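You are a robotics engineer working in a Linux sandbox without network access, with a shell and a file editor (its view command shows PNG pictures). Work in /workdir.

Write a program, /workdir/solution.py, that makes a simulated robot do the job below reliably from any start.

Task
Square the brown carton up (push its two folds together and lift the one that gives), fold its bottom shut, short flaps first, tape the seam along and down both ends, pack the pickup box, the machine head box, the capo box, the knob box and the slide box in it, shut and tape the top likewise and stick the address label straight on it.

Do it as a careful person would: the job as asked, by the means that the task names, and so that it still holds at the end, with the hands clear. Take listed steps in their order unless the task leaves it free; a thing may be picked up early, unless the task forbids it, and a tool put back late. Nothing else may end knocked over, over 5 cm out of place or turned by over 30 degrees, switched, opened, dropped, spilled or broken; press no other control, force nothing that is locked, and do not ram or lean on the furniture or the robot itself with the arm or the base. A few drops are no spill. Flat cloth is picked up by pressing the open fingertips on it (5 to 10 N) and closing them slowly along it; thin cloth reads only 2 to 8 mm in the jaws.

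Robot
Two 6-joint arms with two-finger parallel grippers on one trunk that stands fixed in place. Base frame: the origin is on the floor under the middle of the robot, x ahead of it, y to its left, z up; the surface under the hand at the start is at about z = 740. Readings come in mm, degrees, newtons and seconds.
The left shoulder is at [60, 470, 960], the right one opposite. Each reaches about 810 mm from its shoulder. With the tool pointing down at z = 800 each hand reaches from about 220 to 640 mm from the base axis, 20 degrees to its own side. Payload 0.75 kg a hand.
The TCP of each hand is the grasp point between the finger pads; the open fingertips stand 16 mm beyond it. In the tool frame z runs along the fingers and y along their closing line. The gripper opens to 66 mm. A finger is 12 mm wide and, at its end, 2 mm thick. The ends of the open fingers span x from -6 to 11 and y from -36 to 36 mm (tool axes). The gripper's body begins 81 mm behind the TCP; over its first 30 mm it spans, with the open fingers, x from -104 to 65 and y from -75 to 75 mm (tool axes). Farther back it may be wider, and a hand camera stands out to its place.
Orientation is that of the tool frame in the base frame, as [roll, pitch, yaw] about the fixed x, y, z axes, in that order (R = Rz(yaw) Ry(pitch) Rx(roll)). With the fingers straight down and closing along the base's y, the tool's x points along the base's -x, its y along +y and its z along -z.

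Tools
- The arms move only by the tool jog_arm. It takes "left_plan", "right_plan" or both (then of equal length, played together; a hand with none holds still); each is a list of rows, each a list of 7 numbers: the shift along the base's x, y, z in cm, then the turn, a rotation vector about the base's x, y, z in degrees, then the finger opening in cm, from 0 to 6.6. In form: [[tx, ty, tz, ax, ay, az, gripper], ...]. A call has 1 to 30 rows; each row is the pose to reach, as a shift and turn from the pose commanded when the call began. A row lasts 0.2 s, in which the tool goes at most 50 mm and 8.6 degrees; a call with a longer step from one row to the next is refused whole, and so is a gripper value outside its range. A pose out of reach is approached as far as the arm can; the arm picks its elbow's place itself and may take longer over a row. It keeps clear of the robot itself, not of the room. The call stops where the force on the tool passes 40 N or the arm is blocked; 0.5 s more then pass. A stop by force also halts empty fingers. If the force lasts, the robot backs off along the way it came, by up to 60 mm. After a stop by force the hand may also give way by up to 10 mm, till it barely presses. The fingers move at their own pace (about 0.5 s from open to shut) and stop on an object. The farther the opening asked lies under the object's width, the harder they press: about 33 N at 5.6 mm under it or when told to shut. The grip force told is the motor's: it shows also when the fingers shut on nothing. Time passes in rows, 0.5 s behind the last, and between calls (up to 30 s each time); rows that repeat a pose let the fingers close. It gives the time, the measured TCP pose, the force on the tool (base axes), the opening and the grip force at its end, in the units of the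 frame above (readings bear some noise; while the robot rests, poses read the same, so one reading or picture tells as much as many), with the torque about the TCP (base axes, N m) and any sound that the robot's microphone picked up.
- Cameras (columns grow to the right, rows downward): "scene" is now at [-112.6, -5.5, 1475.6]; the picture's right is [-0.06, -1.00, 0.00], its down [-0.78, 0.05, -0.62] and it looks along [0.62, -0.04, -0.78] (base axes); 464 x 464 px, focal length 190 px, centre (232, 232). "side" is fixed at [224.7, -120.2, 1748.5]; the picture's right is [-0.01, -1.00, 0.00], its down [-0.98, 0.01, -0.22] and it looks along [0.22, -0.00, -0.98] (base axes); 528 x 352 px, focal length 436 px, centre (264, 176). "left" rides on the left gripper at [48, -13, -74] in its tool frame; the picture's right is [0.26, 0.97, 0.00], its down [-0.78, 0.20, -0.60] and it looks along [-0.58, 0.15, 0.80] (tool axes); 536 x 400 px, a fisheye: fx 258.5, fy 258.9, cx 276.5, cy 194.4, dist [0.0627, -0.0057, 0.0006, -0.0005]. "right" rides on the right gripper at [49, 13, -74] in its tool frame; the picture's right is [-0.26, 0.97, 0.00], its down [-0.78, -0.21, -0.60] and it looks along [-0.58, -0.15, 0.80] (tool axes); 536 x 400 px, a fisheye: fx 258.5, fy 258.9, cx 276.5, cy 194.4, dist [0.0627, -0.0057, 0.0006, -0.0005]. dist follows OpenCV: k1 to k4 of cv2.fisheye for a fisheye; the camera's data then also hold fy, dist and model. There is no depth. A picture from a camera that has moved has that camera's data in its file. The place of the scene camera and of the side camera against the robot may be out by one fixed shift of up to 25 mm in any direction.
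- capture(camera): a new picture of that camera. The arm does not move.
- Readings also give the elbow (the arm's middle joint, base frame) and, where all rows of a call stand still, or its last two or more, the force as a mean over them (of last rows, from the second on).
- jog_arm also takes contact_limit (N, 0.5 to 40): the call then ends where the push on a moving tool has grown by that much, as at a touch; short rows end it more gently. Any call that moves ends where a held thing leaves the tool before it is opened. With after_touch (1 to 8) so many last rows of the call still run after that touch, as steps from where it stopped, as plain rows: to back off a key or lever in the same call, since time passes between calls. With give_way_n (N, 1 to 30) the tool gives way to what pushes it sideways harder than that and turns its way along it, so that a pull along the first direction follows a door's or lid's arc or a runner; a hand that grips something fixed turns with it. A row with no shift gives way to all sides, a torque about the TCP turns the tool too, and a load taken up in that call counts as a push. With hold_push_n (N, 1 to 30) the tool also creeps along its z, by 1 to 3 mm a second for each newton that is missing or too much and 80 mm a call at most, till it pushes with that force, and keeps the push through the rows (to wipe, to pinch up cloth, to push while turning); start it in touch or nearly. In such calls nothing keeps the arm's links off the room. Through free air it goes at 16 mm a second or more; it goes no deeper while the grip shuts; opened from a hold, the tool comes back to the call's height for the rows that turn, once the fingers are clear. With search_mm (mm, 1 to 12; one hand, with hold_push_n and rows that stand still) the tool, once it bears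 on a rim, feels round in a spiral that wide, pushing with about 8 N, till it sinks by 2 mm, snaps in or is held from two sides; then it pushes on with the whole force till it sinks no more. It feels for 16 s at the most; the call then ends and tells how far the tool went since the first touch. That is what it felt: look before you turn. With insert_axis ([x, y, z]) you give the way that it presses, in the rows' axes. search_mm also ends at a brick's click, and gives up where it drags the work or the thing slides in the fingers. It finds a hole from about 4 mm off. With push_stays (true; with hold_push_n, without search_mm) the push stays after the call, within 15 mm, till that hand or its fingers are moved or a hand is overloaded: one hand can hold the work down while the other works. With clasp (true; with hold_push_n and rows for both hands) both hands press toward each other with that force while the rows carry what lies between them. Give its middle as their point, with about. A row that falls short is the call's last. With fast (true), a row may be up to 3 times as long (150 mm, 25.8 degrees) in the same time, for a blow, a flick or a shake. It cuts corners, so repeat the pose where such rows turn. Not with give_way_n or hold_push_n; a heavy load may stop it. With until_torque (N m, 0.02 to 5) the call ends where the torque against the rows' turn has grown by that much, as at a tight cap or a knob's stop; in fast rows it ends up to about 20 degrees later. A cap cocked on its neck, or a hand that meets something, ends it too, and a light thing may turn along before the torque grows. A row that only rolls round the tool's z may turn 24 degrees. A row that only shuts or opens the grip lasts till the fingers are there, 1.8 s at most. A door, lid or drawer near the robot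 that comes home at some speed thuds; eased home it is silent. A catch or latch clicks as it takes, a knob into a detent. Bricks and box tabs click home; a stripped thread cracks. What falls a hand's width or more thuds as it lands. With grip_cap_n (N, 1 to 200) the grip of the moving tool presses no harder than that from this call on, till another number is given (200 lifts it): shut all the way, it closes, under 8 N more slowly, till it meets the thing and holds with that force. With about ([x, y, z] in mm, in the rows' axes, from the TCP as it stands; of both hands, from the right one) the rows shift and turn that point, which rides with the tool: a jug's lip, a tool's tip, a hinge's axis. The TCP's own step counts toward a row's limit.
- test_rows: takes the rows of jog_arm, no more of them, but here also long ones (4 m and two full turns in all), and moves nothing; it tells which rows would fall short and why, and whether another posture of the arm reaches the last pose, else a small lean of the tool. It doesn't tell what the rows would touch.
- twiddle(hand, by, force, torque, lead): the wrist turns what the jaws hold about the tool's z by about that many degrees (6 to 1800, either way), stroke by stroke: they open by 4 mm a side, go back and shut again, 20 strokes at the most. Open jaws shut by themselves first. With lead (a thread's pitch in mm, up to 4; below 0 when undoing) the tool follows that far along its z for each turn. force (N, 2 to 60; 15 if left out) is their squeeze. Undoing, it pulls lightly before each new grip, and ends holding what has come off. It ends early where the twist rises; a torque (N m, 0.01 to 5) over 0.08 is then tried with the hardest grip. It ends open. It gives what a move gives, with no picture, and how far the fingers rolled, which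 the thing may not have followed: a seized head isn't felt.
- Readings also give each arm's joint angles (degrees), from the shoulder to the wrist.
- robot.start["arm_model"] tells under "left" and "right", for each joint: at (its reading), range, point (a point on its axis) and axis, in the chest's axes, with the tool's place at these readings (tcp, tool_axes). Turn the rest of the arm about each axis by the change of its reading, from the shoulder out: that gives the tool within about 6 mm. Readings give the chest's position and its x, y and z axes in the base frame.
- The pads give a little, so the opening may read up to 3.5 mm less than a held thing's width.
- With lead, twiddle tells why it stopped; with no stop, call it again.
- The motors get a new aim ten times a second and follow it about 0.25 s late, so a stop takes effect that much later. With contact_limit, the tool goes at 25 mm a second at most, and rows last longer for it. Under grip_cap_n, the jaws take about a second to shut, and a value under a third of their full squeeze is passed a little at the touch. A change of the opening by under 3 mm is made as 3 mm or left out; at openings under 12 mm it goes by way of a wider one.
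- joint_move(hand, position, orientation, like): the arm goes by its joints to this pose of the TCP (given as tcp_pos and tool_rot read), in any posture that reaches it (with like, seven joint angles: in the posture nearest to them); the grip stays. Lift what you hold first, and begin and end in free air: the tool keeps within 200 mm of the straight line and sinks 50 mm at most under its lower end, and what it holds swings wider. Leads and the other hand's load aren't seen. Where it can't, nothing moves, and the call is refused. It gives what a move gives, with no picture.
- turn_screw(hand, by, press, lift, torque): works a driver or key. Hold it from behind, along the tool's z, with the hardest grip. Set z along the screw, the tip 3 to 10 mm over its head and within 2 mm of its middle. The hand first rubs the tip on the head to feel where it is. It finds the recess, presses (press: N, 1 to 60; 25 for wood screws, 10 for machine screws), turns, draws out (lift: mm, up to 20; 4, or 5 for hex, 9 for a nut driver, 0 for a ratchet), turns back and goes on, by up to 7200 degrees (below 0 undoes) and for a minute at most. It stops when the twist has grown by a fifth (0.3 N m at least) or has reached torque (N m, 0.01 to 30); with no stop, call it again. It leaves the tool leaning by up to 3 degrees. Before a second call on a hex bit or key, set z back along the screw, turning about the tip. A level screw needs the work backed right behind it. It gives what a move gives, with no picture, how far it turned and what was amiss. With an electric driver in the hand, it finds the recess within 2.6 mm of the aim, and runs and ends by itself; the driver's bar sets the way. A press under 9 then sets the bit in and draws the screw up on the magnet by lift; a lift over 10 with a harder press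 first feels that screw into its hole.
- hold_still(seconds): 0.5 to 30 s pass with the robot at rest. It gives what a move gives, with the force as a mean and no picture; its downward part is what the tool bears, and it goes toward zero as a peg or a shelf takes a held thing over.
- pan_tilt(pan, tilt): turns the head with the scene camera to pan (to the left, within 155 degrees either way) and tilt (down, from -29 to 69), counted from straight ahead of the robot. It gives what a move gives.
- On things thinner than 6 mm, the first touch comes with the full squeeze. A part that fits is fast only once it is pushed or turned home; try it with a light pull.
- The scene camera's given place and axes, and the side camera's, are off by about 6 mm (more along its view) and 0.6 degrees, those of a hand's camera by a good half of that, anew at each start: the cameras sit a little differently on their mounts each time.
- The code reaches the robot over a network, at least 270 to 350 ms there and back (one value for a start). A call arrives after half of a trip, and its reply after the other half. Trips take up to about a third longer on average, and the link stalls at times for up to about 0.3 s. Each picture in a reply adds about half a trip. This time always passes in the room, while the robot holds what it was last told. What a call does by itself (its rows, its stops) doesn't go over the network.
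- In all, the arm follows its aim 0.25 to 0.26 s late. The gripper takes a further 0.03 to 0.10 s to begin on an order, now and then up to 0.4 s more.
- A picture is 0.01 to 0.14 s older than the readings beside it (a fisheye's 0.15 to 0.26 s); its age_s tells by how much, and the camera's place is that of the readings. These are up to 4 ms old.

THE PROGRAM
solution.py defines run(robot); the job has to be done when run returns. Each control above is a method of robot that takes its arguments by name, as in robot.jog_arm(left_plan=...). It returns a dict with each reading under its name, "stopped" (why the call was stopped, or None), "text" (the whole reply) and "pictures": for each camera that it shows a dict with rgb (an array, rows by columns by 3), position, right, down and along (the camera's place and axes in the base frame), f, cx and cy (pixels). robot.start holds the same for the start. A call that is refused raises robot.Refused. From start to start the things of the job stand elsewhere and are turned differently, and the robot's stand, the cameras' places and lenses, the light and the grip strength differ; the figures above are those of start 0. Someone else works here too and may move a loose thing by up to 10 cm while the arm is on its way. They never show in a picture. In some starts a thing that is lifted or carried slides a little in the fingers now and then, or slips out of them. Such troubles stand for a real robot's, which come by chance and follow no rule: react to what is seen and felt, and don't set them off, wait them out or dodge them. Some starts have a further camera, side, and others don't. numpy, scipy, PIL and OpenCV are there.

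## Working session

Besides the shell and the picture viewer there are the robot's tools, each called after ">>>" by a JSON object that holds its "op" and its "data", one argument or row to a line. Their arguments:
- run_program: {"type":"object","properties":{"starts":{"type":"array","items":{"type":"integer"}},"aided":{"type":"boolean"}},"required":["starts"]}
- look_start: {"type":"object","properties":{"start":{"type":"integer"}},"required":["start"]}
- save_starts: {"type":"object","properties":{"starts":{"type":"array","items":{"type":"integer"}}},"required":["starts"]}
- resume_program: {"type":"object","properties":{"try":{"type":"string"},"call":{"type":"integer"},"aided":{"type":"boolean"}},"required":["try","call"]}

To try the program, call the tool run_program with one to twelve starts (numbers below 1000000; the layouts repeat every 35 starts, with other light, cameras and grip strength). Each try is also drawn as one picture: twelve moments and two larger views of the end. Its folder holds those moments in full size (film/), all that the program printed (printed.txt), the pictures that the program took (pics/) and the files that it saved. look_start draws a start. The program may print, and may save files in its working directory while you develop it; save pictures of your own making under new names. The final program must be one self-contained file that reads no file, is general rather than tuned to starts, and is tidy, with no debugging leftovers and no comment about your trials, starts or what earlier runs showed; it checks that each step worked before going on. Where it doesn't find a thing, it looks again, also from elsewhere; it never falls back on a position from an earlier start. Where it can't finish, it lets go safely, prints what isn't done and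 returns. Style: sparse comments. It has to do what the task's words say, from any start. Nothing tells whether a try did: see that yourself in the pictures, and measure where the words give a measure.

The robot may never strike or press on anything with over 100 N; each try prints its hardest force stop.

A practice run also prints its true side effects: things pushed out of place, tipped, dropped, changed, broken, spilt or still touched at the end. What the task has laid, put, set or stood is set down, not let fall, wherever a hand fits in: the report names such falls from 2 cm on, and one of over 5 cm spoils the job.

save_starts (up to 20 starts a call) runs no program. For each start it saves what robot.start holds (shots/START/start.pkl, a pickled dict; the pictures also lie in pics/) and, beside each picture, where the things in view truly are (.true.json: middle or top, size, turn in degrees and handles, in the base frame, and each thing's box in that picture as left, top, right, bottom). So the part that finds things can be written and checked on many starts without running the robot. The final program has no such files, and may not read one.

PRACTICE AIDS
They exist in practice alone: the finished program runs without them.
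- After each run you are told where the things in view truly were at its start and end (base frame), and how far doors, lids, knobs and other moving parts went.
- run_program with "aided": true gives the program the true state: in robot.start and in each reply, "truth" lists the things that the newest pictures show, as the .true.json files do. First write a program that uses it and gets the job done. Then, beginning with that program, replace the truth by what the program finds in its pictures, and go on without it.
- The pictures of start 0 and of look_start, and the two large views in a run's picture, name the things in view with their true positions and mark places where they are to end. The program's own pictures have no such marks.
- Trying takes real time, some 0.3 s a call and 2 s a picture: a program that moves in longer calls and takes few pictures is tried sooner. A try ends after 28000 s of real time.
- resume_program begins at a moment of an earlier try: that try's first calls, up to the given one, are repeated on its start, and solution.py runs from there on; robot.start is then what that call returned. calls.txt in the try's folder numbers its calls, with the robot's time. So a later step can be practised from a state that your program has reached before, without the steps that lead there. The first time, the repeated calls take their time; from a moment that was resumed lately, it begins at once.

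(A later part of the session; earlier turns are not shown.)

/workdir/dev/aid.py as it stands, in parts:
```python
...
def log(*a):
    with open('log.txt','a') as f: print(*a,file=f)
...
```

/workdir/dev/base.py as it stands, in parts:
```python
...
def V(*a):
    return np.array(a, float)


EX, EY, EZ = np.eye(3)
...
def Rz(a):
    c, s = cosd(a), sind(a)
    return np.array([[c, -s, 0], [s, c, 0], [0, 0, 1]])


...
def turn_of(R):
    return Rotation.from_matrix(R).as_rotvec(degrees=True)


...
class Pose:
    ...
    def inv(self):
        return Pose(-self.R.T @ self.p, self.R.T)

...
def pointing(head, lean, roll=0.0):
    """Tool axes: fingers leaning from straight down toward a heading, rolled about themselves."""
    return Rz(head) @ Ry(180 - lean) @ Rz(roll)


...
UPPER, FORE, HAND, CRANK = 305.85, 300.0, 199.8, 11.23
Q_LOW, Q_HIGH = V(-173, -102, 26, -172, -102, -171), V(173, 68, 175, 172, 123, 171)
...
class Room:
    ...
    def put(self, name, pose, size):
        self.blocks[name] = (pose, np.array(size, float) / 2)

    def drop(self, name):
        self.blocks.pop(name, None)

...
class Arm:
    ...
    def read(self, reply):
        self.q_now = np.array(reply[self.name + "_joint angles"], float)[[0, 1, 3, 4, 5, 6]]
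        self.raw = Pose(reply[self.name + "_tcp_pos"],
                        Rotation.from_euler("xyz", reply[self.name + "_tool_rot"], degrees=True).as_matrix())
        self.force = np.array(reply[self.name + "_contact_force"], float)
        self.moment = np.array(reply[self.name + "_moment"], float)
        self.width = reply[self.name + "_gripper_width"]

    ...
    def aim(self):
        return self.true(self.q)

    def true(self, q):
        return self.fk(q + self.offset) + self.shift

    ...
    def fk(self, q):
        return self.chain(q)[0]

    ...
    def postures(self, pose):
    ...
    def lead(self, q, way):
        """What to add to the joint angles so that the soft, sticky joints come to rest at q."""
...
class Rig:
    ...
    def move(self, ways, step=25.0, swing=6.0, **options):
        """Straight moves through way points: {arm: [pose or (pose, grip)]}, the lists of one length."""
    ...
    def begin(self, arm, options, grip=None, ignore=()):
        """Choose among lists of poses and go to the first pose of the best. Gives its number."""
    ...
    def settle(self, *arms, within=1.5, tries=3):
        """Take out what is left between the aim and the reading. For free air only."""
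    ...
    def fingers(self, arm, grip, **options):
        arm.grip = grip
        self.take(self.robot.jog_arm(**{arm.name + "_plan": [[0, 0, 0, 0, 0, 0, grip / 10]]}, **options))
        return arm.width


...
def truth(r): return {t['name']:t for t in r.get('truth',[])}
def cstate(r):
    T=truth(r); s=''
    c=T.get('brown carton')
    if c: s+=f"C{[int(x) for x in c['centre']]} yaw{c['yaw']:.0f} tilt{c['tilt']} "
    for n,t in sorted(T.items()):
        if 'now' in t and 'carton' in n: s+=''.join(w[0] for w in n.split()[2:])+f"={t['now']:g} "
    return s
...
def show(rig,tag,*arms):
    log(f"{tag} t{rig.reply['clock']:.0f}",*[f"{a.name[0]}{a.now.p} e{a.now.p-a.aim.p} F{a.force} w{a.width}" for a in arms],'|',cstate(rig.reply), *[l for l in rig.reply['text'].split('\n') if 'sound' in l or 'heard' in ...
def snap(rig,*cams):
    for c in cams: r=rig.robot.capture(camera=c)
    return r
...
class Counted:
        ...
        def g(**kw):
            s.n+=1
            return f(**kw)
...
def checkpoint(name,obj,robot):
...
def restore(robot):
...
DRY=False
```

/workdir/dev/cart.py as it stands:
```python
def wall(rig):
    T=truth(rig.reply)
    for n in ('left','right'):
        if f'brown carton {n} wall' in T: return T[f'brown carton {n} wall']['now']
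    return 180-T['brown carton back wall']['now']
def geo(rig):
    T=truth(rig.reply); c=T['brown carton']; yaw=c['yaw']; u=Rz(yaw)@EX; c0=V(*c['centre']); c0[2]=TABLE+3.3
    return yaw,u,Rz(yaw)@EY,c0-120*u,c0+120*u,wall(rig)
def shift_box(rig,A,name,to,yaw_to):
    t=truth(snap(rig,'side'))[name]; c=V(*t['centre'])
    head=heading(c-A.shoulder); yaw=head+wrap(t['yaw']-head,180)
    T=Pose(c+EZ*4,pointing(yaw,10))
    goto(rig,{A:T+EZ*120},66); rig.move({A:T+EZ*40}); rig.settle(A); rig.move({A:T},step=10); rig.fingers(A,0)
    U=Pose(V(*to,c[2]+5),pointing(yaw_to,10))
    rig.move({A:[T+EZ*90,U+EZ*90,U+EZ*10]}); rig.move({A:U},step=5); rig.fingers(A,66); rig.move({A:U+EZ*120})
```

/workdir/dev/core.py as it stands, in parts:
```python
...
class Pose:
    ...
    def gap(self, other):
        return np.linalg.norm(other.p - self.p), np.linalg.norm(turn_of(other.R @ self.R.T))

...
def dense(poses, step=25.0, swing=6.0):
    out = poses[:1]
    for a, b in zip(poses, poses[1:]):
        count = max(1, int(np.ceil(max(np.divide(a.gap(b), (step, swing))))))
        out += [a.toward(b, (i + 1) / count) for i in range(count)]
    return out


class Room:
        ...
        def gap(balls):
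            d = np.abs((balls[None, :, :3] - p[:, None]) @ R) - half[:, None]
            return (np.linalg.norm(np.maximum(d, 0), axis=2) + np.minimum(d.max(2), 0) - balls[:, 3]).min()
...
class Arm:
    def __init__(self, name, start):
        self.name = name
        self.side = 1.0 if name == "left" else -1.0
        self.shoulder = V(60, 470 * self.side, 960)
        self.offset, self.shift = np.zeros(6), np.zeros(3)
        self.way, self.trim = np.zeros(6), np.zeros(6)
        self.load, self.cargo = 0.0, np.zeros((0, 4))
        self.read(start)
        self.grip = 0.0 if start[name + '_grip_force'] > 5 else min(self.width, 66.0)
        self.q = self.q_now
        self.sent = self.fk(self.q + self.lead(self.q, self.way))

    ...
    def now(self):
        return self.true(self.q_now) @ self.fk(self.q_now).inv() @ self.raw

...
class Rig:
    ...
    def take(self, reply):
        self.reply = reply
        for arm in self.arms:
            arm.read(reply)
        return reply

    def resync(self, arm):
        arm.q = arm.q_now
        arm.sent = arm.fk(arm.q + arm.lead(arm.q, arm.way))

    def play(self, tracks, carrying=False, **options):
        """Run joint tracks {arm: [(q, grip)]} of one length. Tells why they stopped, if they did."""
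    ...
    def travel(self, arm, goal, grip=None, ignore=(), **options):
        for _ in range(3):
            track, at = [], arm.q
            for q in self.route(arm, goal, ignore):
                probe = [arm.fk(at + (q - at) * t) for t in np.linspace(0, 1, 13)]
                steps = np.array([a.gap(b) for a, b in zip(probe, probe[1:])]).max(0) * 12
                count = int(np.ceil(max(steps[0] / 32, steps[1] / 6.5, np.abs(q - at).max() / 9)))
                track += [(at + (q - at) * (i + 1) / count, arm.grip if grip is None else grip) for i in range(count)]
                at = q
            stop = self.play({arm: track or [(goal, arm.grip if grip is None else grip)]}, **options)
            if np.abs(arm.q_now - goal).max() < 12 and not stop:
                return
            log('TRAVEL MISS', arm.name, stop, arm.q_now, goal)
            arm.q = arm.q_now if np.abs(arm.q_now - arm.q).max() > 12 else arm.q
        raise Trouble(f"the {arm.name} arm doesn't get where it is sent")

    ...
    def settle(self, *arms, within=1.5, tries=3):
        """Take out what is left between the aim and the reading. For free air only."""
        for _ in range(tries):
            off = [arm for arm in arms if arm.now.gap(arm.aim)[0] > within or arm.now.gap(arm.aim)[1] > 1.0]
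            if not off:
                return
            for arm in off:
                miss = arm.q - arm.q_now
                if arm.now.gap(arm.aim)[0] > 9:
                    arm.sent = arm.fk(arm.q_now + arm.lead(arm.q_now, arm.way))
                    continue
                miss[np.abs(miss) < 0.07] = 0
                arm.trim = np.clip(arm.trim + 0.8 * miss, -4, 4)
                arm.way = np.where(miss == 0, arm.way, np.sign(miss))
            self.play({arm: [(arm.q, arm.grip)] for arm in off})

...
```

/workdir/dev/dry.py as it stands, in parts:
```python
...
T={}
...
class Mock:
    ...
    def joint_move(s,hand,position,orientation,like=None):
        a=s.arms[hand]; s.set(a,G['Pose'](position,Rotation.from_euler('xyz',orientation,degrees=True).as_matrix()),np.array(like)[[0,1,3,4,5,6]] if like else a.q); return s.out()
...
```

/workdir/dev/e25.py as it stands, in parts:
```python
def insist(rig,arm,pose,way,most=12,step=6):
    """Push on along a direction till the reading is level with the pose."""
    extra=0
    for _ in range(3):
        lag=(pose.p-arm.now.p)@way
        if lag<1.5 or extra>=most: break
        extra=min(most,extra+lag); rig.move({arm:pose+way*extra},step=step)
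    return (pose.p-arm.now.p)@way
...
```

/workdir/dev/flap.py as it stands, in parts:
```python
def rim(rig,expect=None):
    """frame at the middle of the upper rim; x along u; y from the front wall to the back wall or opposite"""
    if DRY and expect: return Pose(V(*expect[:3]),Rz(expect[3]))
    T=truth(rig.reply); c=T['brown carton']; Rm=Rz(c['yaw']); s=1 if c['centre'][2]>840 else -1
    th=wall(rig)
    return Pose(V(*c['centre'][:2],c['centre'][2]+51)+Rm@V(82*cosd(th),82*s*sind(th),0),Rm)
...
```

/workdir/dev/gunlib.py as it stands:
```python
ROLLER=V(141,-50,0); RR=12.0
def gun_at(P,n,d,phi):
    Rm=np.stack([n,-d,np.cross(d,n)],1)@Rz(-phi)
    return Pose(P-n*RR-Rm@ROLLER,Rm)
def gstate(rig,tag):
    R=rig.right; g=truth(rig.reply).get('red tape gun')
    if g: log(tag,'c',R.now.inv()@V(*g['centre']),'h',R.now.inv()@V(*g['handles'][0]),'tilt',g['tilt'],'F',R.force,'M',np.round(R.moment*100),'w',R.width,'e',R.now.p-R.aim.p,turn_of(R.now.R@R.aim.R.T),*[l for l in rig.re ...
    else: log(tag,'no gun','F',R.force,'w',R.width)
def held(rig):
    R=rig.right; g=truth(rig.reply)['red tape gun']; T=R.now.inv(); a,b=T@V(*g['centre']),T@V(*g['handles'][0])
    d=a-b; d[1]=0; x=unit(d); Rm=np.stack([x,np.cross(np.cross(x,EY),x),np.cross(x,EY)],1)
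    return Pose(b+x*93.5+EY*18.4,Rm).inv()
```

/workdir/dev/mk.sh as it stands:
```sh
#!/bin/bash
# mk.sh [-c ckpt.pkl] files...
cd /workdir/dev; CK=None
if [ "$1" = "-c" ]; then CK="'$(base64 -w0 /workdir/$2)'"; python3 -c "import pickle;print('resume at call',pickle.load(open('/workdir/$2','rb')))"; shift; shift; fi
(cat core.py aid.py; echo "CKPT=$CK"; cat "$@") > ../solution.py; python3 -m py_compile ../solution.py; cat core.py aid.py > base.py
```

View /workdir/v/a.png

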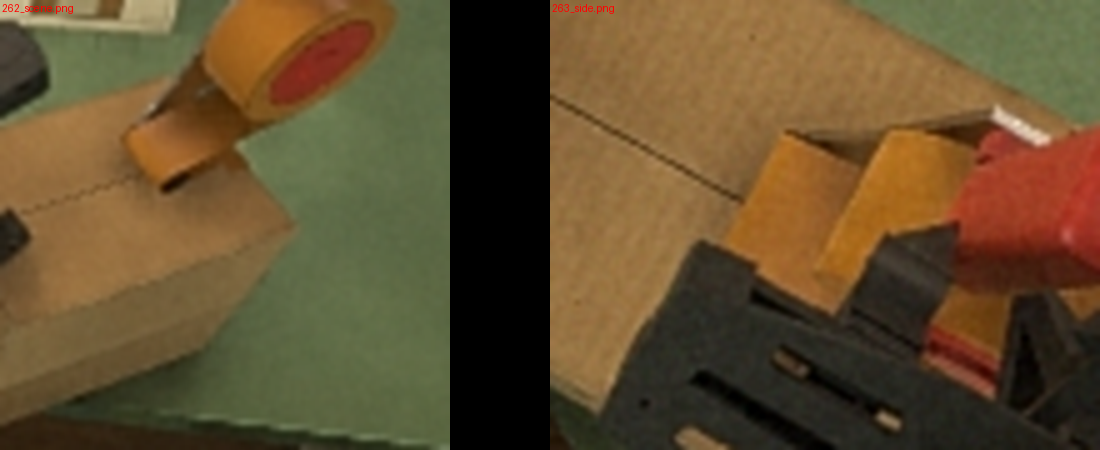

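```bash
cd /workdir; grep -n "pointing(0,5\|pointing(0,\|hold=" dev/e1[0-3].py dev/e[6-9].py | cut -c1-220; cat > /tmp/ck.py <<'E'
import sys,base64,pickle
sys.path.insert(0,'/workdir/dev')
import base
from base import *
base.CKPT=base64.b64encode(open(sys.argv[1],'rb').read())
class Rb: pass
rig=restore(Rb())
for a in rig.arms:
    print(a.name,'q',a.q,'now',a.q_now,'trim',a.trim,'way',a.way,'load',a.load,'lead',a.lead(a.q,a.way))
    print(' raw-fk',a.raw.p-a.fk(a.q_now).p,'sent-raw',a.sent.p-a.raw.p)
print(rig.reply['text'])
E
python3 /tmp/ck.py runs/040_start20/ck_gun.pkl
```

```text
dev/e10.py:4:    hold=Pose(V(-60,-18.4,0),pointing(0,58))
dev/e11.py:25:    goto(rig,{L:Pose(V(300,550,1050),pointing(0,0))})
dev/e12.py:4:    hold=held(rig)
dev/e7.py:5:    goto(rig,{R:Pose(V(330,-200,980),pointing(0,0))})
left q [65.6 29.8 86.  -8.9 20.1 14.2] now [65.  27.9 85.9 -7.9 18.6 12.7] trim [-0.1  0.1 -0.1  0.  -0.2  0. ] way [-1.  1.  1. -1. -1.  1.] load 0.0 lead [-0.3 -0.1  0.1 -0.1 -0.8  0.3]
 raw-fk [-0.3  0.2  0.4] sent-raw [ -2.1   2.2 -22.2]
right q [  -1.7   -9.2  107.3 -145.9  -59.7  -39.3] now [  -1.7  -11.   106.4 -146.5  -59.9  -38.9] trim [ 0.2 -0.5  2.3 -0.1 -1.6  1.4] way [ 1. -1. -1. -1. -1.  1.] load 0.5 lead [ 0.4 -2.4  1.4 -0.1 -1.9  1.7]
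 raw-fk [0.1 0.1 0.1] sent-raw [-14.4   5.8 -12.1]
clock: 382.6
left_tcp_pos: [327.7, -83.7, 942.4]
left_tool_rot: [-176.7, 47.8, 122.8]
left_contact_force: [0.3, 0.1, 16.0]
left_moment: [0.06, -0.29, -0.01]
left_gripper_width: 66.0
left_grip_force: 0.0
left_joint angles: [65.0, 27.9, 0.0, 85.9, -7.9, 18.6, 12.7]
left_elbow: [141.1, 294.9, 1197.0]
right_tcp_pos: [448.8, -386.0, 1084.8]
right_tool_rot: [-164.1, -37.2, 21.0]
right_contact_force: [0.7, -0.6, -6.1]
right_moment: [-0.05, 0.03, -0.04]
right_gripper_width: 21.7
right_grip_force: 31.9
right_joint angles: [-1.7, -11.0, 0.0, 106.4, -146.5, -59.9, -38.9]
right_elbow: [60.9, -470.2, 1266.1]
right joints allow a turn about the tool's z of: [210.0, -130.0]
chest position: [-0.3, 0.1, 959.9]
chest axes: [[1.0, 0.0, 0.0001], [0.0, 1.0, 0.0], [-0.0001, 0.0, 1.0]]
head pan, tilt: [7.5, 53.1]
stops so far: 1, the hardest at 40 N
```

```bash
cd /workdir; cat dev/e10.py; for r in 014 015 016 017 018; do echo == $r; head -8 runs/${r}_*/log.txt | cut -c1-200; done; python3 - <<'E'
import json,glob
for f in sorted(glob.glob('shots/20/pics/*true.json')):
    d=json.load(open(f))
    for t in (d if isinstance(d,list) else d.get('things',d)):
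        if 'gun' in t['name']: print(f,t)
E
```

```text
u=Rz(-72)@EX; c=V(449,-114,752.5)
def run(robot):
    robot=Counted(robot); rig=Rig(robot); L,R=rig.arms; cal20(rig)
    hold=Pose(V(-60,-18.4,0),pointing(0,58))
    at=lambda s,h,phi: gun_at(c+u*s+EZ*h,-EZ,-u,phi)@hold
    av=[R.balls(R.ik(at(s,h,-30),R.q)) for s in (130,180,230) for h in (0,70)]
    goto(rig,{R:Pose(V(480,-500,950),pointing(7,30)),L:view(L,c+u*170+EZ*10,V(0.1,-0.9,-0.3),270,780,av)})
    g=truth(snap(rig,'right')).get('red tape gun') or dict(centre=[584,-495,769],yaw=7)
    G=Pose(g['centre'],Rz(g['yaw']))
    T=G@hold
    goto(rig,{R:T+EZ*60},55); rig.settle(R)
    rig.move({R:T},step=10)
    rig.fingers(R,0); gstate(rig,'shut')
    R.load=0.5
    rig.move({R:T+EZ*80},step=8); gstate(rig,'lift')
    rig.move({R:T+EZ*200}); gstate(rig,'lift2')
    goto(rig,{R:at(230,80,-30)}); rig.move({R:at(230,25,-30)}); rig.settle(R); gstate(rig,'over')
    snap(rig,'left')
    checkpoint('a',rig,robot)
    for h in (5,0,-5,-10):
        rig.move({R:at(230,h,-30)},step=4); gstate(rig,f'h{h}')
    snap(rig,'left')
    for s in (210,190,160,130):
        rig.move({R:at(s,-10,-30)},step=5); gstate(rig,f's{s}'); log(cstate(rig.reply)[:30],sounds(rig))
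    snap(rig,'left')
    checkpoint('b',rig,robot)
    rig.move({R:at(125,30,-30)},step=5); gstate(rig,'up'); log(cstate(rig.reply)[:30],sounds(rig)); snap(rig,'left')
    rig.move({R:at(160,70,-30)},step=5); gstate(rig,'back'); log(cstate(rig.reply)[:30],sounds(rig)); snap(rig,'left')
    rig.move({R:at(210,70,-30)},step=5); gstate(rig,'back'); log(cstate(rig.reply)[:30],sounds(rig)); snap(rig,'left')
== 014
{'name': 'red tape gun', 'centre': [584.0, -495.0, 769.0], 'size': [307.0, 125.0, 58.0], 'yaw': 7.0, 'tilt': 0, 'foot_top_z': [740.0, 798.0], 'handles': [[494.0, -525.0, 769.0]]}
CHECKPOINT a 2
at c [-53.1  18.1  50.7] h [ 12.9   1.1 -15.8] tilt 0 F [-3.2  1.   1.9] M [-3.  2.  3.] w 55.0 e [-0.5  0.3  1. ] [ 0.2 -0.2 -0.2]
shut c [-50.   40.1  47.2] h [ 13.9  12.7 -17.5] tilt 0 F [-2.2  0.   1. ] M [ 6.  6. 10.] w 22.2 e [0.8 1.  0.6] [-0.  -0.4 -0.2]
lift c [-47.   39.7  47.7] h [ 16.3  13.2 -17.4] tilt 2 F [-0.2 -0.6 -6.1] M [-4. 21.  3.] w 22.1 e [-4.6 -0.3 -7.2] [-0.3  1.  -0.2]
wait c [-46.8  39.8  48.9] h [ 16.4  13.3 -17.8] tilt 2 F [ 2.1 -1.  -5.9] M [-9. 29.  1.] w 22.1 e [-3.3 -0.4 -5.3] [-0.4  0.9 -0.3]
clock: 18.2
left_tcp_pos: [323.9, 145.6, 1042.5]
== 015
41.1
STOP out of reach ["left hand out of reach, approached as far as the arm can: row 7 (row 7: the arm can't take that pose from this posture; short by 5.0 mm and 2.0 degrees)"]
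STOP out of reach ["right hand out of reach, approached as far as the arm can: row 1 (row 1: the arm can't take that pose from this posture; short by 7.0 mm and 2.0 degrees)"]
STOP out of reach ['right hand out of reach, approached as far as the arm can: row 7 (row 7: joint 4 at its end (1 is at the shoulder); short by 10.0 mm and 6.0 degrees)']
STOP out of reach ["right hand out of reach, approached as far as the arm can: row 4 (row 4: the arm can't take that pose from this posture; short by 3.0 mm and 2.0 degrees)"]
STOP out of reach ["right hand out of reach, approached as far as the arm can: row 1 (row 1: the arm can't take that pose from this posture; short by 4.0 mm and 1.0 degrees)"]
STOP out of reach ['right hand out of reach, approached as far as the arm can: row 4 (row 4: joint 6 at its end (1 is at the shoulder); short by 8.0 mm and 6.0 degrees)']
== 016
shut c [-50.4  16.4  48.6] h [ 15.5  -1.1 -18.3] tilt 0 F [-3.2  0.4  4.5] M [10. 29.  8.] w 21.7 e [2.8 1.  1.2] [-0.  -0.4  0.1]
lift c [-37.9  15.3  62.4] h [  6.2  -0.6 -19.2] tilt 18 F [ 0.6 -1.6 -6.5] M [-4. 30.  8.] w 21.7 e [-2.1 -0.3 -5.5] [-0.4  0.9 -0.3]
lift2 c [-37.7  15.9  62.4] h [  6.3  -0.1 -19.6] tilt 18 F [ 1.   0.8 -7.3] M [-22.  32.  -4.] w 21.7 e [-1.8 -0.8 -5.9] [-0.6  1.2 -0.3]
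over c [-37.6  17.2  62.4] h [  6.4   0.1 -20.3] tilt 103 F [ 2.1  0.1 12.4] M [120. 180. -26.] w 21.7 e [1.3 1.3 1.2] [ 0.  -0.4  0.2]
CHECKPOINT a 14
STOP out of reach ['right hand out of reach, approached as far as the arm can: row 5 (row 5: the arm would meet the other arm; short by 7.0 mm and 0.0 degrees)']
h5 c [-38.   17.1  62.3] h [  6.6  -0.3 -20.1] tilt 103 F [ 1.2 -0.5 16.8] M [141. 226.   4.] w 21.7 e [ 0.2 -0.2  0.8] [ 0.1 -0.1 -0.1]
STOP out of reach ['right hand out of reach, approached as far as the arm can: row 1 (row 1: the arm would meet the other arm; short by 4.0 mm and 0.0 degrees)']
== 017
shut c [-15.2  16.2  56.2] h [ 39.5   0.4 -20.1] tilt 6 F [-10.6   1.8  26.3] M [ 10. 251.   3.] w 21.7 e [10.  -2.8 18.4] [ 0.4 -2.5 -0.6]
lift c [-14.3  16.5  56.3] h [ 40.6  -0.  -19.5] tilt 2 F [ 3.1 -0.9 -7.6] M [-8. 22.  2.] w 21.7 e [-2.4 -2.  -6.9] [-0.3  1.3 -0.5]
lift2 c [-13.9  16.8  56.2] h [ 40.2   0.5 -19.8] tilt 3 F [ 0.6 -2.1 -6.4] M [-6. 25.  4.] w 21.7 e [-2.4 -3.7 -6. ] [-0.6  0.9 -1. ]
over c [-13.9  17.5  57. ] h [ 40.4   0.6 -19.8] tilt 88 F [-3.4 -3.8 -5.4] M [24.  9.  4.] w 21.7 e [ 0.7 -0.6 -0.9] [ 0.2 -0.2 -0.3]
CHECKPOINT a 15
h5 c [-13.7  16.7  57.4] h [ 40.4   0.3 -19.7] tilt 87 F [ 1.   0.6 -1.8] M [ 21.  21. -12.] w 21.7 e [ 1.6 -1.  -0.5] [-0.2 -0.2 -0.4]
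h0 c [-13.3  17.1  56.5] h [ 41.    0.6 -19.2] tilt 87 F [ 0.   1.  -1.9] M [ 19.  22. -13.] w 21.7 e [ 1.8 -1.   0.4] [-0.2 -0.2 -0.4]
h-5 c [-13.7  17.3  56.5] h [ 40.7  -0.2 -20. ] tilt 87 F [ 1.1  0.8 -1.7] M [13. 23. -9.] w 21.7 e [ 1.9 -0.8  0.4] [-0.3 -0.2 -0.1]
== 018
[-54.1 -19.   21.6] [ 0.8  0.  -0.6]
h5 c [-13.7  16.6  57.6] h [ 40.4   0.2 -18.9] tilt 91 F [ 5.   3.4 -6. ] M [19. 26. -9.] w 21.7 e [ 2.3 -1.7  1.2] [ 0.2 -0.4 -0.4]
h-5 c [-13.5  17.4  57.1] h [ 40.9   0.5 -20.1] tilt 91 F [ 0.1  0.5 -0.2] M [-4. 19. -9.] w 21.7 e [ 2.9 -0.2  3. ] [-0.1 -0.7 -0.1]
h-15 c [-13.5  16.6  57. ] h [ 40.9   0.1 -19.9] tilt 91 F [-0.2  1.4  6.7] M [-43.   4. -11.] w 21.7 e [ 5.  -0.1 11.4] [-0.7 -1.6  1. ]
h-25 c [-13.5  18.4  54.8] h [ 41.4  -1.6 -19.9] tilt 91 F [-0.5  1.8 11.8] M [-69. -17.  -6.] w 22.0 e [ 8.   1.6 16.2] [-1.3 -2.3  2. ]
s210 c [-12.1  21.2  54.6] h [ 41.7  -3.8 -20.5] tilt 92 F [-1.6 -3.2  5.7] M [-81. -29.  10.] w 22.6 e [ 8.4 -3.4 12. ] [-1.6 -1.9  1.2]
[]
s190 c [-12.   22.4  53.8] h [ 40.8  -4.6 -20.8] tilt 93 F [-0.6 -4.6  6.3] M [-81. -34.   9.] w 22.7 e [ 7.7 -3.7 11.7] [-1.6 -2.   1.3]
```

```bash
cd /workdir; python3 - <<'E'
s=open('dev/core.py').read()
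s=s.replace('''        arm.q = arm.q_now
        arm.sent = arm.fk(arm.q + arm.lead(arm.q, arm.way))

''','''        """After a stop, what the motors are told is known only roughly."""
        arm.q, arm.astray = arm.q_now, True
        arm.sent = arm.fk(arm.q + arm.lead(arm.q, arm.way))

    def anchor(self, arm):
        arm.trim = np.zeros(6)
        pose = arm.fk(arm.q + arm.lead(arm.q, arm.way))
        try:
            self.take(self.robot.joint_move(
                hand=arm.name, position=pose.p.tolist(), like=np.insert(arm.q, 2, 0).tolist(),
                orientation=Rotation.from_matrix(pose.R).as_euler("xyz", degrees=True).tolist()))
            arm.sent, arm.astray = pose, False
        except self.robot.Refused:
            log('ANCHOR refused')

''')
s=s.replace("self.load, self.cargo = 0.0, np.zeros((0, 4))","self.load, self.cargo, self.astray = 0.0, np.zeros((0, 4)), False")
s=s.replace('''        for _ in range(3):
            track, at = [], arm.q
''','''        for _ in range(3):
            track, at, arm.trim = [], arm.q, np.zeros(6)
''')
s=s.replace('''            if np.abs(arm.q_now - goal).max() < 12 and not stop:
                return
''','''            if np.abs(arm.q_now - goal).max() < 12 and not stop:
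                if arm.astray:
                    self.anchor(arm)
                return
''')
s=s.replace('''                if arm.now.gap(arm.aim)[0] > 9:
                    arm.sent = arm.fk(arm.q_now + arm.lead(arm.q_now, arm.way))
                    continue
''','')
open('dev/core.py','w').write(s)
s=open('dev/aid.py').read()
s=s.replace("    return o\ndef sync","    for a in rig.arms:\n        if not hasattr(a,'astray'): a.astray=True\n    return o\ndef sync")
open('dev/aid.py','w').write(s)
E
cat dev/dry.py; cat dev/e25.py; cat dev/e14.py
```

```text
# dry run of solution.py against a kinematic mock: dry.py [start] 
import sys,os,pickle,json,runpy,numpy as np
from scipy.spatial.transform import Rotation
n=int(sys.argv[1]) if len(sys.argv)>1 else 20
os.makedirs('/tmp/dry',exist_ok=True); os.chdir('/tmp/dry')
if os.path.exists('log.txt'): os.remove('log.txt')
M=runpy.run_path('/workdir/solution.py'); G=M['run'].__globals__
G['DRY']=True
start=pickle.load(open(f'/workdir/shots/{n}/start.pkl','rb'))
T={}
for c in start['pictures']:
    for t in json.load(open(f'/workdir/shots/{n}/pics/000_{c}.true.json'))['things']: T[t['name']]=t
start['truth']=list(T.values())
class Refused(Exception): pass
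class Mock:
    Refused=Refused
    def __init__(s):
        s.start=start; s.last=dict(start); s.arms={h:G['Arm'](h,start) for h in ('left','right')}
        if G.get('CKPT'):
            o=G['restore'](G['Counted'](s)); rig=getattr(o,'rig',o); s.arms={a.name:a for a in rig.arms}; s.last=dict(rig.reply); s.start=s.last
        for a in s.arms.values(): a.offset=np.zeros(6); a.shift=np.zeros(3)
    def out(s):
        r=dict(s.last); r['stopped']=None; r['text']=''; r['pictures']={}; return r
    def set(s,a,pose,near):
        q=a.ik(pose,near)
        if q is None: q=near
        a.way=np.clip(a.way+(q-a.__dict__.get('qc',q))/0.15,-1,1); a.qc=q
        a.sent=pose; a.q=q; q=q-a.lead(q,a.way); p=a.fk(q)
        s.last[a.name+'_joint angles']=np.insert(q,2,0).tolist(); s.last[a.name+'_tcp_pos']=p.p.tolist(); s.last[a.name+'_tool_rot']=Rotation.from_matrix(p.R).as_euler('xyz',degrees=True).tolist()
    def jog_arm(s,left_plan=None,right_plan=None,**kw):
        for h,plan in (('left',left_plan),('right',right_plan)):
            if plan is None: continue
            a=s.arms[h]; base=a.sent; prev=base; s.last['clock']+=0.2*len(plan)
            for r in plan:
                pose=G['Pose'](base.p+np.array(r[:3])*10,G['turn'](r[3:6])@base.R); d,an=prev.gap(pose)
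                if (d>50 or an>8.6) and not kw.get('fast'): raise Refused(f'{h} step {d:.0f} {an:.1f}')
                prev=pose; s.set(a,pose,a.q)
            c=G['clearance'](*[b.balls(b.q) for b in s.arms.values()])
            if c<15: print('arms close',round(c),h,a.fk(a.q).p)
            s.last[h+'_gripper_width']=plan[-1][6]*10
        s.last['clock']+=0.9
        return s.out()
    def joint_move(s,hand,position,orientation,like=None):
        a=s.arms[hand]; s.set(a,G['Pose'](position,Rotation.from_euler('xyz',orientation,degrees=True).as_matrix()),np.array(like)[[0,1,3,4,5,6]] if like else a.q); return s.out()
    def hold_still(s,seconds): return s.out()
    def pan_tilt(s,**k): return s.out()
    def capture(s,camera): return {'pictures':{camera:start['pictures'][camera]},'truth':s.last['truth'],'text':'','stopped':None}
m=Mock(); M['run'](m); print('dry ok, clock',round(m.last['clock']))
def insist(rig,arm,pose,way,most=12,step=6):
    """Push on along a direction till the reading is level with the pose."""
    extra=0
    for _ in range(3):
        lag=(pose.p-arm.now.p)@way
        if lag<1.5 or extra>=most: break
        extra=min(most,extra+lag); rig.move({arm:pose+way*extra},step=step)
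    return (pose.p-arm.now.p)@way
def run(robot):
    robot=Counted(robot); rig=restore(robot); L,R=rig.arms
    F=rim(rig); put_carton(rig,F); ig=('carton',); log(F.p,heading(F.R[:,0]))
    T=lambda p,Rm: F@Pose(np.asarray(p,float)-Rm[:,2]*16,Rm)
    def by(p,Rm,side,w=66):
        y=Rm[:,1]*np.sign(Rm[:,1]@side); return T(p-y*(w/2+1),Rm)
    I=Pose(); y0=44
    W=pointing(90,0)
    sh=lambda s,a,r,y=0: flap_pt(I,EX*s,a,r=r,off=3)+EY*y
    lg=lambda s,a,r,x,off=5: flap_pt(I,EY*s,a,r=r,off=off)+EX*x
    wed=[T(sh(-1,a,66,y0)-EX*34,W) for a in (-22,0,20,40,60,75,90)]
    wed=[wed[0]+EZ*45]+wed+[T((12,y0,-11),W),T((-14,y0,-13),W),T((-3,y0,-27),W)]
    rig.move({R:R.aim+V(-40,-120,0)})
    def left(ln,ro):
        Rh=pointing(0,ln,ro); r=66*cosd(ln)-1; Rm=pointing(0,45)
        a=[by(sh(1,a,r,20),Rh,EZ) for a in (20,45,65,80,90)]
        b=[by(lg(1,a,r,-80,4),Rx(ro)@Rm,EY) for a,r,ro in ((-25,64,0),(0,64,0),(20,64,5),(40,64,10),(60,62,15),(75,58,20),(90,54,24),(102,54,24))]
        return [a[0]+EZ*60]+a,[a[0]+(EZ*20-F.R[:,0]*30),T((-180,-40,70),Rm),T((-165,-140,60),Rm)]+b
    Rs=[(l,ro) for l in (38,34,42) for ro in (90,-90)]
    k=rig.begin(L,[sum(left(*x),[]) for x in Rs],66,ig); a,b=left(*Rs[k]); log('left',Rs[k],L.q)
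    rig.begin(R,[wed],66,ig); rig.settle(L,R)
    rig.move({L:a[1:]},step=8); show(rig,'left short',L)
    rig.move({R:wed[1:8]},step=8); show(rig,'right short',L,R)
    for p in wed[8:]:
        rig.move({R:p},step=5); show(rig,'wedge',L,R); log('   at',F.inv()@R.now.p,F.inv()@L.now.p)
    snap(rig,'scene','right')
    rig.move({L:[a[2],b[0]]},step=12); show(rig,'left up',R)
    rig.move({L:b[1:4]},step=20); show(rig,'left off',R); snap(rig,'scene','left')
    checkpoint('wedge',rig,robot)
    if not DRY and truth(rig.reply)['brown carton left bottom flap']['now']<84: return
    F=rim(rig); b=left(*Rs[k])[1]
    for p in b[4:]:
        if rig.move({L:p},step=8): return
        show(rig,'A',L,R)
        if L.now.gap(L.aim)[0]>32: return
    snap(rig,'scene')
    if rig.move({R:T((10,y0+10,90),W)},step=12): return
    show(rig,'wedge out',L)
    checkpoint('A',rig,robot)
    F=rim(rig)
    def pull(W2):
        c=[T(lg(-1,a,62,-60,6),W2) for a in (-30,0,20,40,60,75,90,97)]
        return [T((10,y0+10,95),W2),T((-40,115,95),W2)]+c
    opts=[pull(pointing(h,l,h-90)) for h,l in ((130,25),(125,30),(120,35))]
    k=int(np.argmin([rig.rate(R,[R.aim]+o,ig)[0] for o in opts])); c=opts[k]; log('B',k)
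    rig.move({R:[(c[0],0),c[1],c[2]]})
    for p in c[3:]:
        if rig.move({R:p},step=8): return
        show(rig,'B',L,R)
    snap(rig,'scene','left','right')
    checkpoint('B',rig,robot)
    rig.move({R:T((60,40,110),W)},step=15); show(rig,'right off',L)
    rig.move({L:L.aim+(EZ*85-F.R[:,1]*15)},step=8); show(rig,'left up',L); snap(rig,'scene')
    F=rim(rig); Rm=pointing(0,45)
    for p in ((-88,-40,80),(-88,0,80),(-88,0,50),(-88,0,30),(-88,0,10),(-88,0,-8)):
        if rig.move({L:T(p,Rm)},step=8): return
        show(rig,'span',L)
    snap(rig,'scene','left','right','side')
    checkpoint('span',rig,robot)
def run(robot):
    robot=Counted(robot); rig=restore(robot); L,R=rig.arms
    yaw,u,v,A,B,th0=geo(rig)
    rig.move({R:R.aim+(u*12+EZ*6)},step=4)
    rig.move({R:R.aim+(u*60+EZ*30)},step=6); show(rig,'off',R)
    rig.move({L:L.aim+(-u*40+EZ*120),R:R.aim+EZ*60}); snap(rig,'side')
    yaw,u,v,A,B,th=geo(rig)
    furnish(rig,truth(rig.reply)); rig.room.put('carton',Pose((A+B)/2+EZ*80,Rz(yaw)),(250,262,165))
    goto(rig,{L:Pose(V(350,350,1000),pointing(-20,20))})
    c=(A+B)/2+EZ*80+u*80*cosd(th)
    K=Pose(c,np.stack([u,-EZ,v],1))
    K2=Pose(V(385,-170,740+131),Rz(-45)@Rx(180))
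    opts=[];keys=[]
    for yw in (0,20,-20,35):
        for sgn in (1,-1):
            z=V(-sind(yw),0,cosd(yw))
            G=Pose(V(80*cosd(th),-82,-100),axes(z,y=EY*sgn))
            mid=[K+EZ*25]+[Pose(V(*K.toward(K2,t).p[:2],740+(175 if t<0.9 else 160)),K.toward(K2,t).R) for t in (0.25,0.5,0.75,1)]+[K2+EZ*15]
            opts.append([K@G@Pose((0,0,-70)),K@G]+[m@G for m in mid]); keys.append((yw,sgn))
    k=rig.begin(R,opts,30,ignore=('carton',)); P=opts[k]; log(keys[k],R.q)
    rig.settle(R); rig.move({R:P[1]},step=10); rig.fingers(R,0); show(rig,'pinched',R); snap(rig,'scene')
    R.load=0.1
    for p in P[2:]:
        rig.move({R:p},step=10,swing=4); show(rig,'turn',R); snap(rig,'scene')
    checkpoint('air',rig,robot)
    rig.move({R:P[-1]-0+0 if 0 else P[-1]+-EZ*15},step=4); show(rig,'down',R); snap(rig,'scene')
    rig.fingers(R,30); R.load=0; rig.move({R:R.aim+EZ*90})
    snap(rig,'scene','side'); show(rig,'end')
    for t in truth(rig.reply).values():
        if 'carton' in t['name']: log(*[x for k,x in t.items() if k not in('box','moves','shut_open')])
    checkpoint('d',rig,robot)
```

```bash
cd /workdir; cat > dev/e27.py <<'E'
def gs(rig,tag,F,hold):
    R=rig.right; p=F.inv()@(R.now@hold.inv()@ROLLER); a=F.inv()@(R.aim@hold.inv()@ROLLER); g=truth(rig.reply).get('red tape gun')
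    log(tag,'roller',p,'aim',a,'F',F.R.T@R.force,'w',R.width,'gc',np.round(R.now.inv()@V(*g['centre'])) if g else '',re.sub(r' [bfrl]tf=[-0-9.]*| (bw|rw|lbf|rbf)=[-0-9.]*','',cstate(rig.reply)),*[l for l in rig.reply['text'].split('\n') if 'heard' in l])
def run(robot):
    robot=Counted(robot); rig=restore(robot); L,R=rig.arms
    rig.move({L:L.aim+-EZ*7},step=4); show(rig,'firm',L)
    F=rim(rig); rig.room.put('carton',F+-EZ*90,(252,172,190))
    G=Pose((584,-495,769),Rz(7))
    hold=Pose(V(-55,-18.4,0),pointing(0,46)); T=G@hold
    rig.begin(R,[[T+EZ*70,T,T+EZ*250]],55,('gun',)); rig.room.drop('gun'); rig.move({R:T+EZ*45}); rig.settle(R); show(rig,'above',R)
    for h in (10,4,0,-4):
        rig.move({R:T+EZ*h},step=10); gstate(rig,f'h{h}')
    snap(rig,'right')
    rig.fingers(R,0); gstate(rig,'shut')
    R.load=0.5
    rig.move({R:T+EZ*80},step=8); gstate(rig,'lift')
    rig.move({R:T+EZ*250}); gstate(rig,'lift2'); snap(rig,'right')
    if not DRY: hold=held(rig)
    log('hold',hold.p,turn_of(hold.R@pointing(0,46).T))
    R.cargo=np.array([[*(hold.inv()@V(*p)),r] for *p,r in ((25,7,0,62),(141,-50,0,30),(90,-30,0,35),(-130,-18,0,20))])
    u=F.R[:,0]
    at=lambda x,z,phi: gun_at(F@V(x,0,z-12),-EZ,-u,phi)@hold
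    way=[at(160,40,12),at(160,-48,12),at(136,-48,12),at(136,10,12),at(0,10,12),at(-110,10,12)]
    rig.begin(R,[way[:5]],None,('carton',)); rig.move({R:way[1]}); rig.settle(R); gs(rig,'before',F,hold); snap(rig,'scene')
    checkpoint('gun',rig,robot)
    for x in (140,130,122):
        rig.move({R:at(x,-48,12)},step=4); gs(rig,f'x{x}',F,hold)
    for x,z in ((122,-30),(122,-10),(120,3),(110,6),(90,5),(50,5),(10,5)):
        rig.move({R:at(x,z,12)},step=5); gs(rig,f'x{x} z{z}',F,hold)
    snap(rig,'scene')
    checkpoint('half',(rig),robot)
    rig.move({L:L.aim+EZ*40},step=8); gs(rig,'left up',F,hold)
    rig.move({L:L.aim+(EZ*20-u*120)}); 
    for x,z in ((-30,5),(-70,5),(-105,5)):
        rig.move({R:at(x,z,12)},step=5); gs(rig,f'x{x} z{z}',F,hold)
    snap(rig,'scene','side','left')
    rig.keep=(F,hold)
    checkpoint('far',rig,robot)
E
dev/mk.sh -c runs/039_start20/ck_span.pkl dev/flap.py 2>/dev/null; cd dev; ./mk.sh -c runs/039_start20/ck_span.pkl cart.py flap.py gunlib.py e27.py; python3 dry.py | tail -3
```

```text
resume at call 180
resume at call 180Traceback (most recent call last):
  File "/workdir/dev/dry.py", line 48, in <module>
    m=Mock(); M['run'](m); print('dry ok, clock',round(m.last['clock']))
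              ~~~~~~~~^^^
  File "/workdir/solution.py", line 696, in run
    rig.move({R:at(x,z,12)},step=5); gs(rig,f'x{x} z{z}',F,hold)
    ~~~~~~~~^^^^^^^^^^^^^^^^^^^^^^^
  File "/workdir/solution.py", line 337, in move
    raise Trouble(f"the {arm.name} arm can't reach {np.round(poses[arm][-1].p)}")
<run_path>.Trouble: the right arm can't reach [ 381. -206. 1114.]
```

```bash
cd /workdir/dev; cat > /tmp/r1.py <<'E'
import sys,pickle
sys.path.insert(0,'/workdir/dev')
from base import *
exec(open('/workdir/dev/gunlib.py').read())
st=pickle.load(open('/workdir/shots/20/start.pkl','rb'))
R=Arm('right',st)
F=Pose((364,-170,922),Rz(-61)); u=F.R[:,0]
for lam in (46,58):
  hold=Pose(V(-55,-18.4,0),pointing(0,lam))
  at=lambda x,z,phi: gun_at(F@V(x,0,z-12),-EZ,-u,phi)@hold
  for x,z in ((-30,5),(-105,5),(-140,5),(-190,5),(-170,-45)):
    out=[]
    for phi in (-48,-20,0,12,25,35,47):
        P=at(x,z,phi); w=P.p-P.R[:,2]*HAND
        out.append(int(np.linalg.norm(w-R.shoulder)))
    print(lam,x,z,out)
E
python3 /tmp/r1.py; cd ..; d=$(ls runs/016_start20/pics/*left.png | head -3); echo $d; ls runs/013*/pics runs/014*/pics | head -40
```

```text
46 -30 5 [513, 464, 425, 402, 378, 362, 347]
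46 -105 5 [570, 506, 451, 417, 380, 354, 328]
46 -140 5 [598, 528, 467, 428, 386, 356, 324]
46 -190 5 [639, 561, 493, 448, 400, 364, 326]
46 -170 -45 [607, 522, 452, 408, 362, 331, 300]
58 -30 5 [552, 504, 465, 442, 419, 403, 388]
58 -105 5 [608, 543, 489, 455, 419, 393, 367]
58 -140 5 [635, 564, 503, 465, 423, 394, 362]
58 -190 5 [676, 597, 527, 483, 435, 399, 361]
58 -170 -45 [643, 558, 487, 443, 398, 367, 337]
runs/016_start20/pics/000_left.png runs/016_start20/pics/017_left.png runs/016_start20/pics/023_left.png
runs/013_start20/pics:
092_side.json
092_side.png

runs/014_start20/pics:
000_left.json
000_left.png
000_right.json
000_right.png
000_scene.json
000_scene.png
000_side.json
000_side.png
002_right.json
002_right.png
008_right.json
008_right.png
011_right.json
011_right.png
017_scene.json
017_scene.png
018_right.json
018_right.png
020_scene.json
020_scene.png
021_right.json
021_right.png
023_scene.json
023_scene.png
024_right.json
024_right.png
026_scene.json
026_scene.png
027_right.json
027_right.png
```

```bash
cd /workdir/dev; cat > /tmp/r1.py <<'E'
import sys,pickle
sys.path.insert(0,'/workdir/dev')
from base import *
exec(open('/workdir/dev/gunlib.py').read())
st=pickle.load(open('/workdir/shots/20/start.pkl','rb'))
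R=Arm('right',st)
import base
base.Q_LOW[:]=-200; base.Q_HIGH[:]=200
F=Pose((364,-170,922),Rz(-61)); u=F.R[:,0]
for lam,roll in ((46,0),(50,180)):
  hold=Pose(V(-55,-18.4,0),pointing(0,lam,roll))
  at=lambda x,z,phi: gun_at(F@V(x,0,z-12),-EZ,-u,phi)@hold
  for x,z in ((134,-48),(0,5),(-105,5),(-190,5),(-170,-45)):
    out=[]
    for phi in (-48,-20,12,35,47):
        q=R.postures(at(x,z,phi))
        out.append(q[0][3:].astype(int) if q else None)
    print(lam,x,z,*out)
E
python3 /tmp/r1.py
```

```text
46 134 -48 [ -68   65 -130] [ -37   42 -154] [ 36  44 141] [ 60  62 125] [ 66  70 122]
46 0 5 [ -61   84 -139] [ -42   64 -141] [   9   43 -176] [ 55  50 145] [ 69  58 133]
46 -105 5 [ -61   96 -147] [ -44   75 -134] [ -11   43 -146] [ 46  34 164] [ 73  42 140]
46 -190 5 None [ -45   85 -135] [ -23   47 -128] [  27   24 -168] [ 75  26 147]
46 -170 -45 None [ -46   76 -127] [ -25   37 -126] [ 50  18 166] [ 94  29 123]
50 134 -48 [-64  69  46] [-33  47  22] [ 32  48 -34] [ 55  65 -51] [ 62  73 -54]
50 0 5 [-59  88  38] [-39  69  35] [10 48  2] [ 51  55 -31] [ 65  62 -42]
50 -105 5 [-59 101  29] [-41  79  42] [-7 48 29] [ 44  40 -13] [ 68  46 -35]
50 -190 5 None [-42  90  41] [-17  51  46] [29 30  8] [ 69  31 -26]
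50 -170 -45 None [-42  79  49] [-18  41  46] [ 46  24 -10] [ 84  32 -47]
```

```bash
cd /workdir/dev; python3 - <<'E'
s=open('e27.py').read()
s=s.replace("pointing(0,46)","pointing(0,48,180)").replace("hold=Pose(V(-55,-18.4,0)","hold=Pose(V(-52,-18.4,0)").replace("(10,4,0,-4)","(10,2)")
s=s.replace("[way[:5]]","[way]").replace("rig.move({L:L.aim+(EZ*20-u*120)}); ","rig.move({L:L.aim+(EZ*20-u*150)}); ")
s=s.replace("if not DRY: hold=held(rig)","hold=Pose(hold.p,pointing(0,58,180)) if DRY else held(rig)")
s=s.replace("snap(rig,'scene')\n    checkpoint('gun'","snap(rig,'scene','right')\n    checkpoint('gun'").replace("snap(rig,'scene','side','left')","snap(rig,'scene','side','left','right')")
s=s.replace("    checkpoint('gun'","    rig.keep=(F,hold)\n    checkpoint('gun'")
open('e27.py','w').write(s)
E
./mk.sh -c runs/039_start20/ck_span.pkl cart.py flap.py gunlib.py e27.py; python3 dry.py | tail -3
```

```text
resume at call 180Traceback (most recent call last):
  File "/workdir/dev/dry.py", line 48, in <module>
    m=Mock(); M['run'](m); print('dry ok, clock',round(m.last['clock']))
              ~~~~~~~~^^^
  File "/workdir/solution.py", line 685, in run
    rig.begin(R,[way],None,('carton',)); rig.move({R:way[1]}); rig.settle(R); gs(rig,'before',F,hold); snap(rig,'scene','right')
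    ~~~~~~~~~^^^^^^^^^^^^^^^^^^^^^^^^^^
  File "/workdir/solution.py", line 430, in begin
    raise Trouble(f"the {arm.name} arm can't work at {np.round(options[0][-1].p)}")
<run_path>.Trouble: the right arm can't work at [ 341. -135. 1116.]
```

```bash
cd /workdir/dev; sed -i 's/rig.begin(R,\[way\],None/rig.begin(R,[way[:5]],None/' e27.py; ./mk.sh -c runs/039_start20/ck_span.pkl cart.py flap.py gunlib.py e27.py; python3 dry.py | tail -3
```

```text
resume at call 180
dry ok, clock 410
```

>>> {"op": "resume_program", "data": {
  "try": "039_start20",
  "call": 180,
  "aided": true
}}

```text
start 20: the program crashed; ended at 369 s after 12 calls; force stops 0; side effects: pc carton back bottom is still touched; pc carton front bottom is still touched; pc gun is still touched; picture: runs/041_start20/film.png
truly, at the start (base frame, mm): brown carton middle [449.0, -114.0, 742.0], turned -72.0 degrees; pickup box middle [465.0, 287.0, 759.0], turned 102.0 degrees; brown carton inside top [407.0, -128.0, 823.0], turned -72.0 degrees; machine head box middle [428.0, 164.0, 756.0], turned 68.0 degrees; capo box middle [327.0, 122.0, 753.0], turned 124.0 degrees; knob box middle [588.0, 58.0, 754.0], turned -26.0 degrees; slide box middle [621.0, -58.0, 756.0], turned -55.0 degrees; address label middle [580.0, 274.0, 815.0], turned -99.0 degrees; brown carton left bottom flap middle [353.0, -104.0, 748.0], turned to 0.0 degrees (shut 90.0, open 0.0); brown carton front bottom flap middle [362.0, -143.0, 742.0], turned to 0.0 degrees (shut 90.0, open 0.0); brown carton left wall middle [436.0, -76.0, 748.0], turned to 2.0 degrees (shut 90.0, open 0.0); brown carton back bottom flap middle [413.0, -295.0, 751.0], turned to 0.0 degrees (shut 90.0, open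 0.0); brown carton back wall middle [499.0, -266.0, 751.0], turned to 178.0 degrees (shut 90.0, open 0.0); brown carton left top flap middle [519.0, -49.0, 748.0], turned to 0.0 degrees (shut 90.0, open 0.0); brown carton front top flap middle [536.0, -86.0, 742.0], turned to 0.0 degrees (shut 90.0, open 0.0); brown carton back top flap middle [586.0, -237.0, 751.0], turned to 0.0 degrees (shut 90.0, open 0.0)
truly, at the end (base frame, mm): brown carton middle [292.0, -209.0, 872.0], turned -61.0 degrees; pickup box middle [465.0, 287.0, 759.0], turned 102.0 degrees; brown carton inside top [363.0, -169.0, 916.0], turned -61.0 degrees; machine head box middle [428.0, 164.0, 756.0], turned 68.0 degrees; capo box middle [327.0, 122.0, 753.0], turned 124.0 degrees; knob box middle [599.0, 59.0, 754.0], turned -21.0 degrees; slide box middle [622.0, -59.0, 756.0], turned -55.0 degrees; address label middle [580.0, 274.0, 815.0], turned -99.0 degrees; brown carton left bottom flap middle [325.0, -102.0, 918.0], turned to 89.7 degrees (shut 90.0, open 0.0); brown carton left wall middle [307.0, -66.0, 871.0], turned to 87.6 degrees (shut 90.0, open 0.0); red tape gun middle [587.0, -497.0, 1009.0], turned 7.0 degrees; brown carton front bottom flap middle [327.0, -189.0, 923.0], turned to 89.4 degrees (shut 90.0, open 0.0); brown carton back bottom flap middle [403.0, -155.0, 923.0], turned to 90.0 degrees (shut 90.0, open 0.0); brown carton back wall middle [439.0, -136.0, 872.0], turned to 92.4 degrees (shut 90.0, open 0.0); brown carton left top flap middle [307.0, -66.0, 784.0], turned to 0.0 degrees (shut 90.0, open 0.0); brown carton right bottom flap middle [405.0, -243.0, 919.0], turned to 89.7 degrees (shut 90.0, open 0.0)
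truly, parts that move: brown carton left bottom flap turns from 90 (shut) to 0 (open) degrees: 0 at the start, 0 to 89.7 on the way, 89.7 at the end; brown carton front bottom flap turns from 90 (shut) to 0 (open) degrees: 0 at the start, 0 to 89.4 on the way, 89.4 at the end; brown carton left wall turns from 90 (shut) to 0 (open) degrees: 2 at the start, 2 to 87.6 on the way, 87.6 at the end; brown carton back bottom flap turns from 90 (shut) to 0 (open) degrees: 0 at the start, 0 to 90 on the way, 90 at the end; brown carton back wall turns from 90 (shut) to 0 (open) degrees: 178 at the start, 92.4 to 178 on the way, 92.4 at the end; brown carton left top flap turns from 90 (shut) to 0 (open) degrees: 0 at the start, 0 to 0 on the way, 0 at the end; brown carton front top flap turns from 90 (shut) to 0 (open) degrees: 0 at the start, 0 to 1.3 on the way, 1.3 at the end; brown carton back top flap turns from 90 (shut) to 0 (open) degrees: 0 at the start, 0 to 0 on the way, 0 at the end
Traceback (most recent call last):
  File "solution.py", line 685, in run
    rig.begin(R,[way[:5]],None,('carton',)); rig.move({R:way[1]}); rig.settle(R); gs(rig,'before',F,hold); snap(rig,'scene','right')
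    ~~~~~~~~~^^^^^^^^^^^^^^^^^^^^^^^^^^^^^^
  File "solution.py", line 430, in begin
    raise Trouble(f"the {arm.name} arm can't work at {np.round(options[0][-1].p)}")
<run_path>.Trouble: the right arm can't work at [ 401. -235. 1119.]
```

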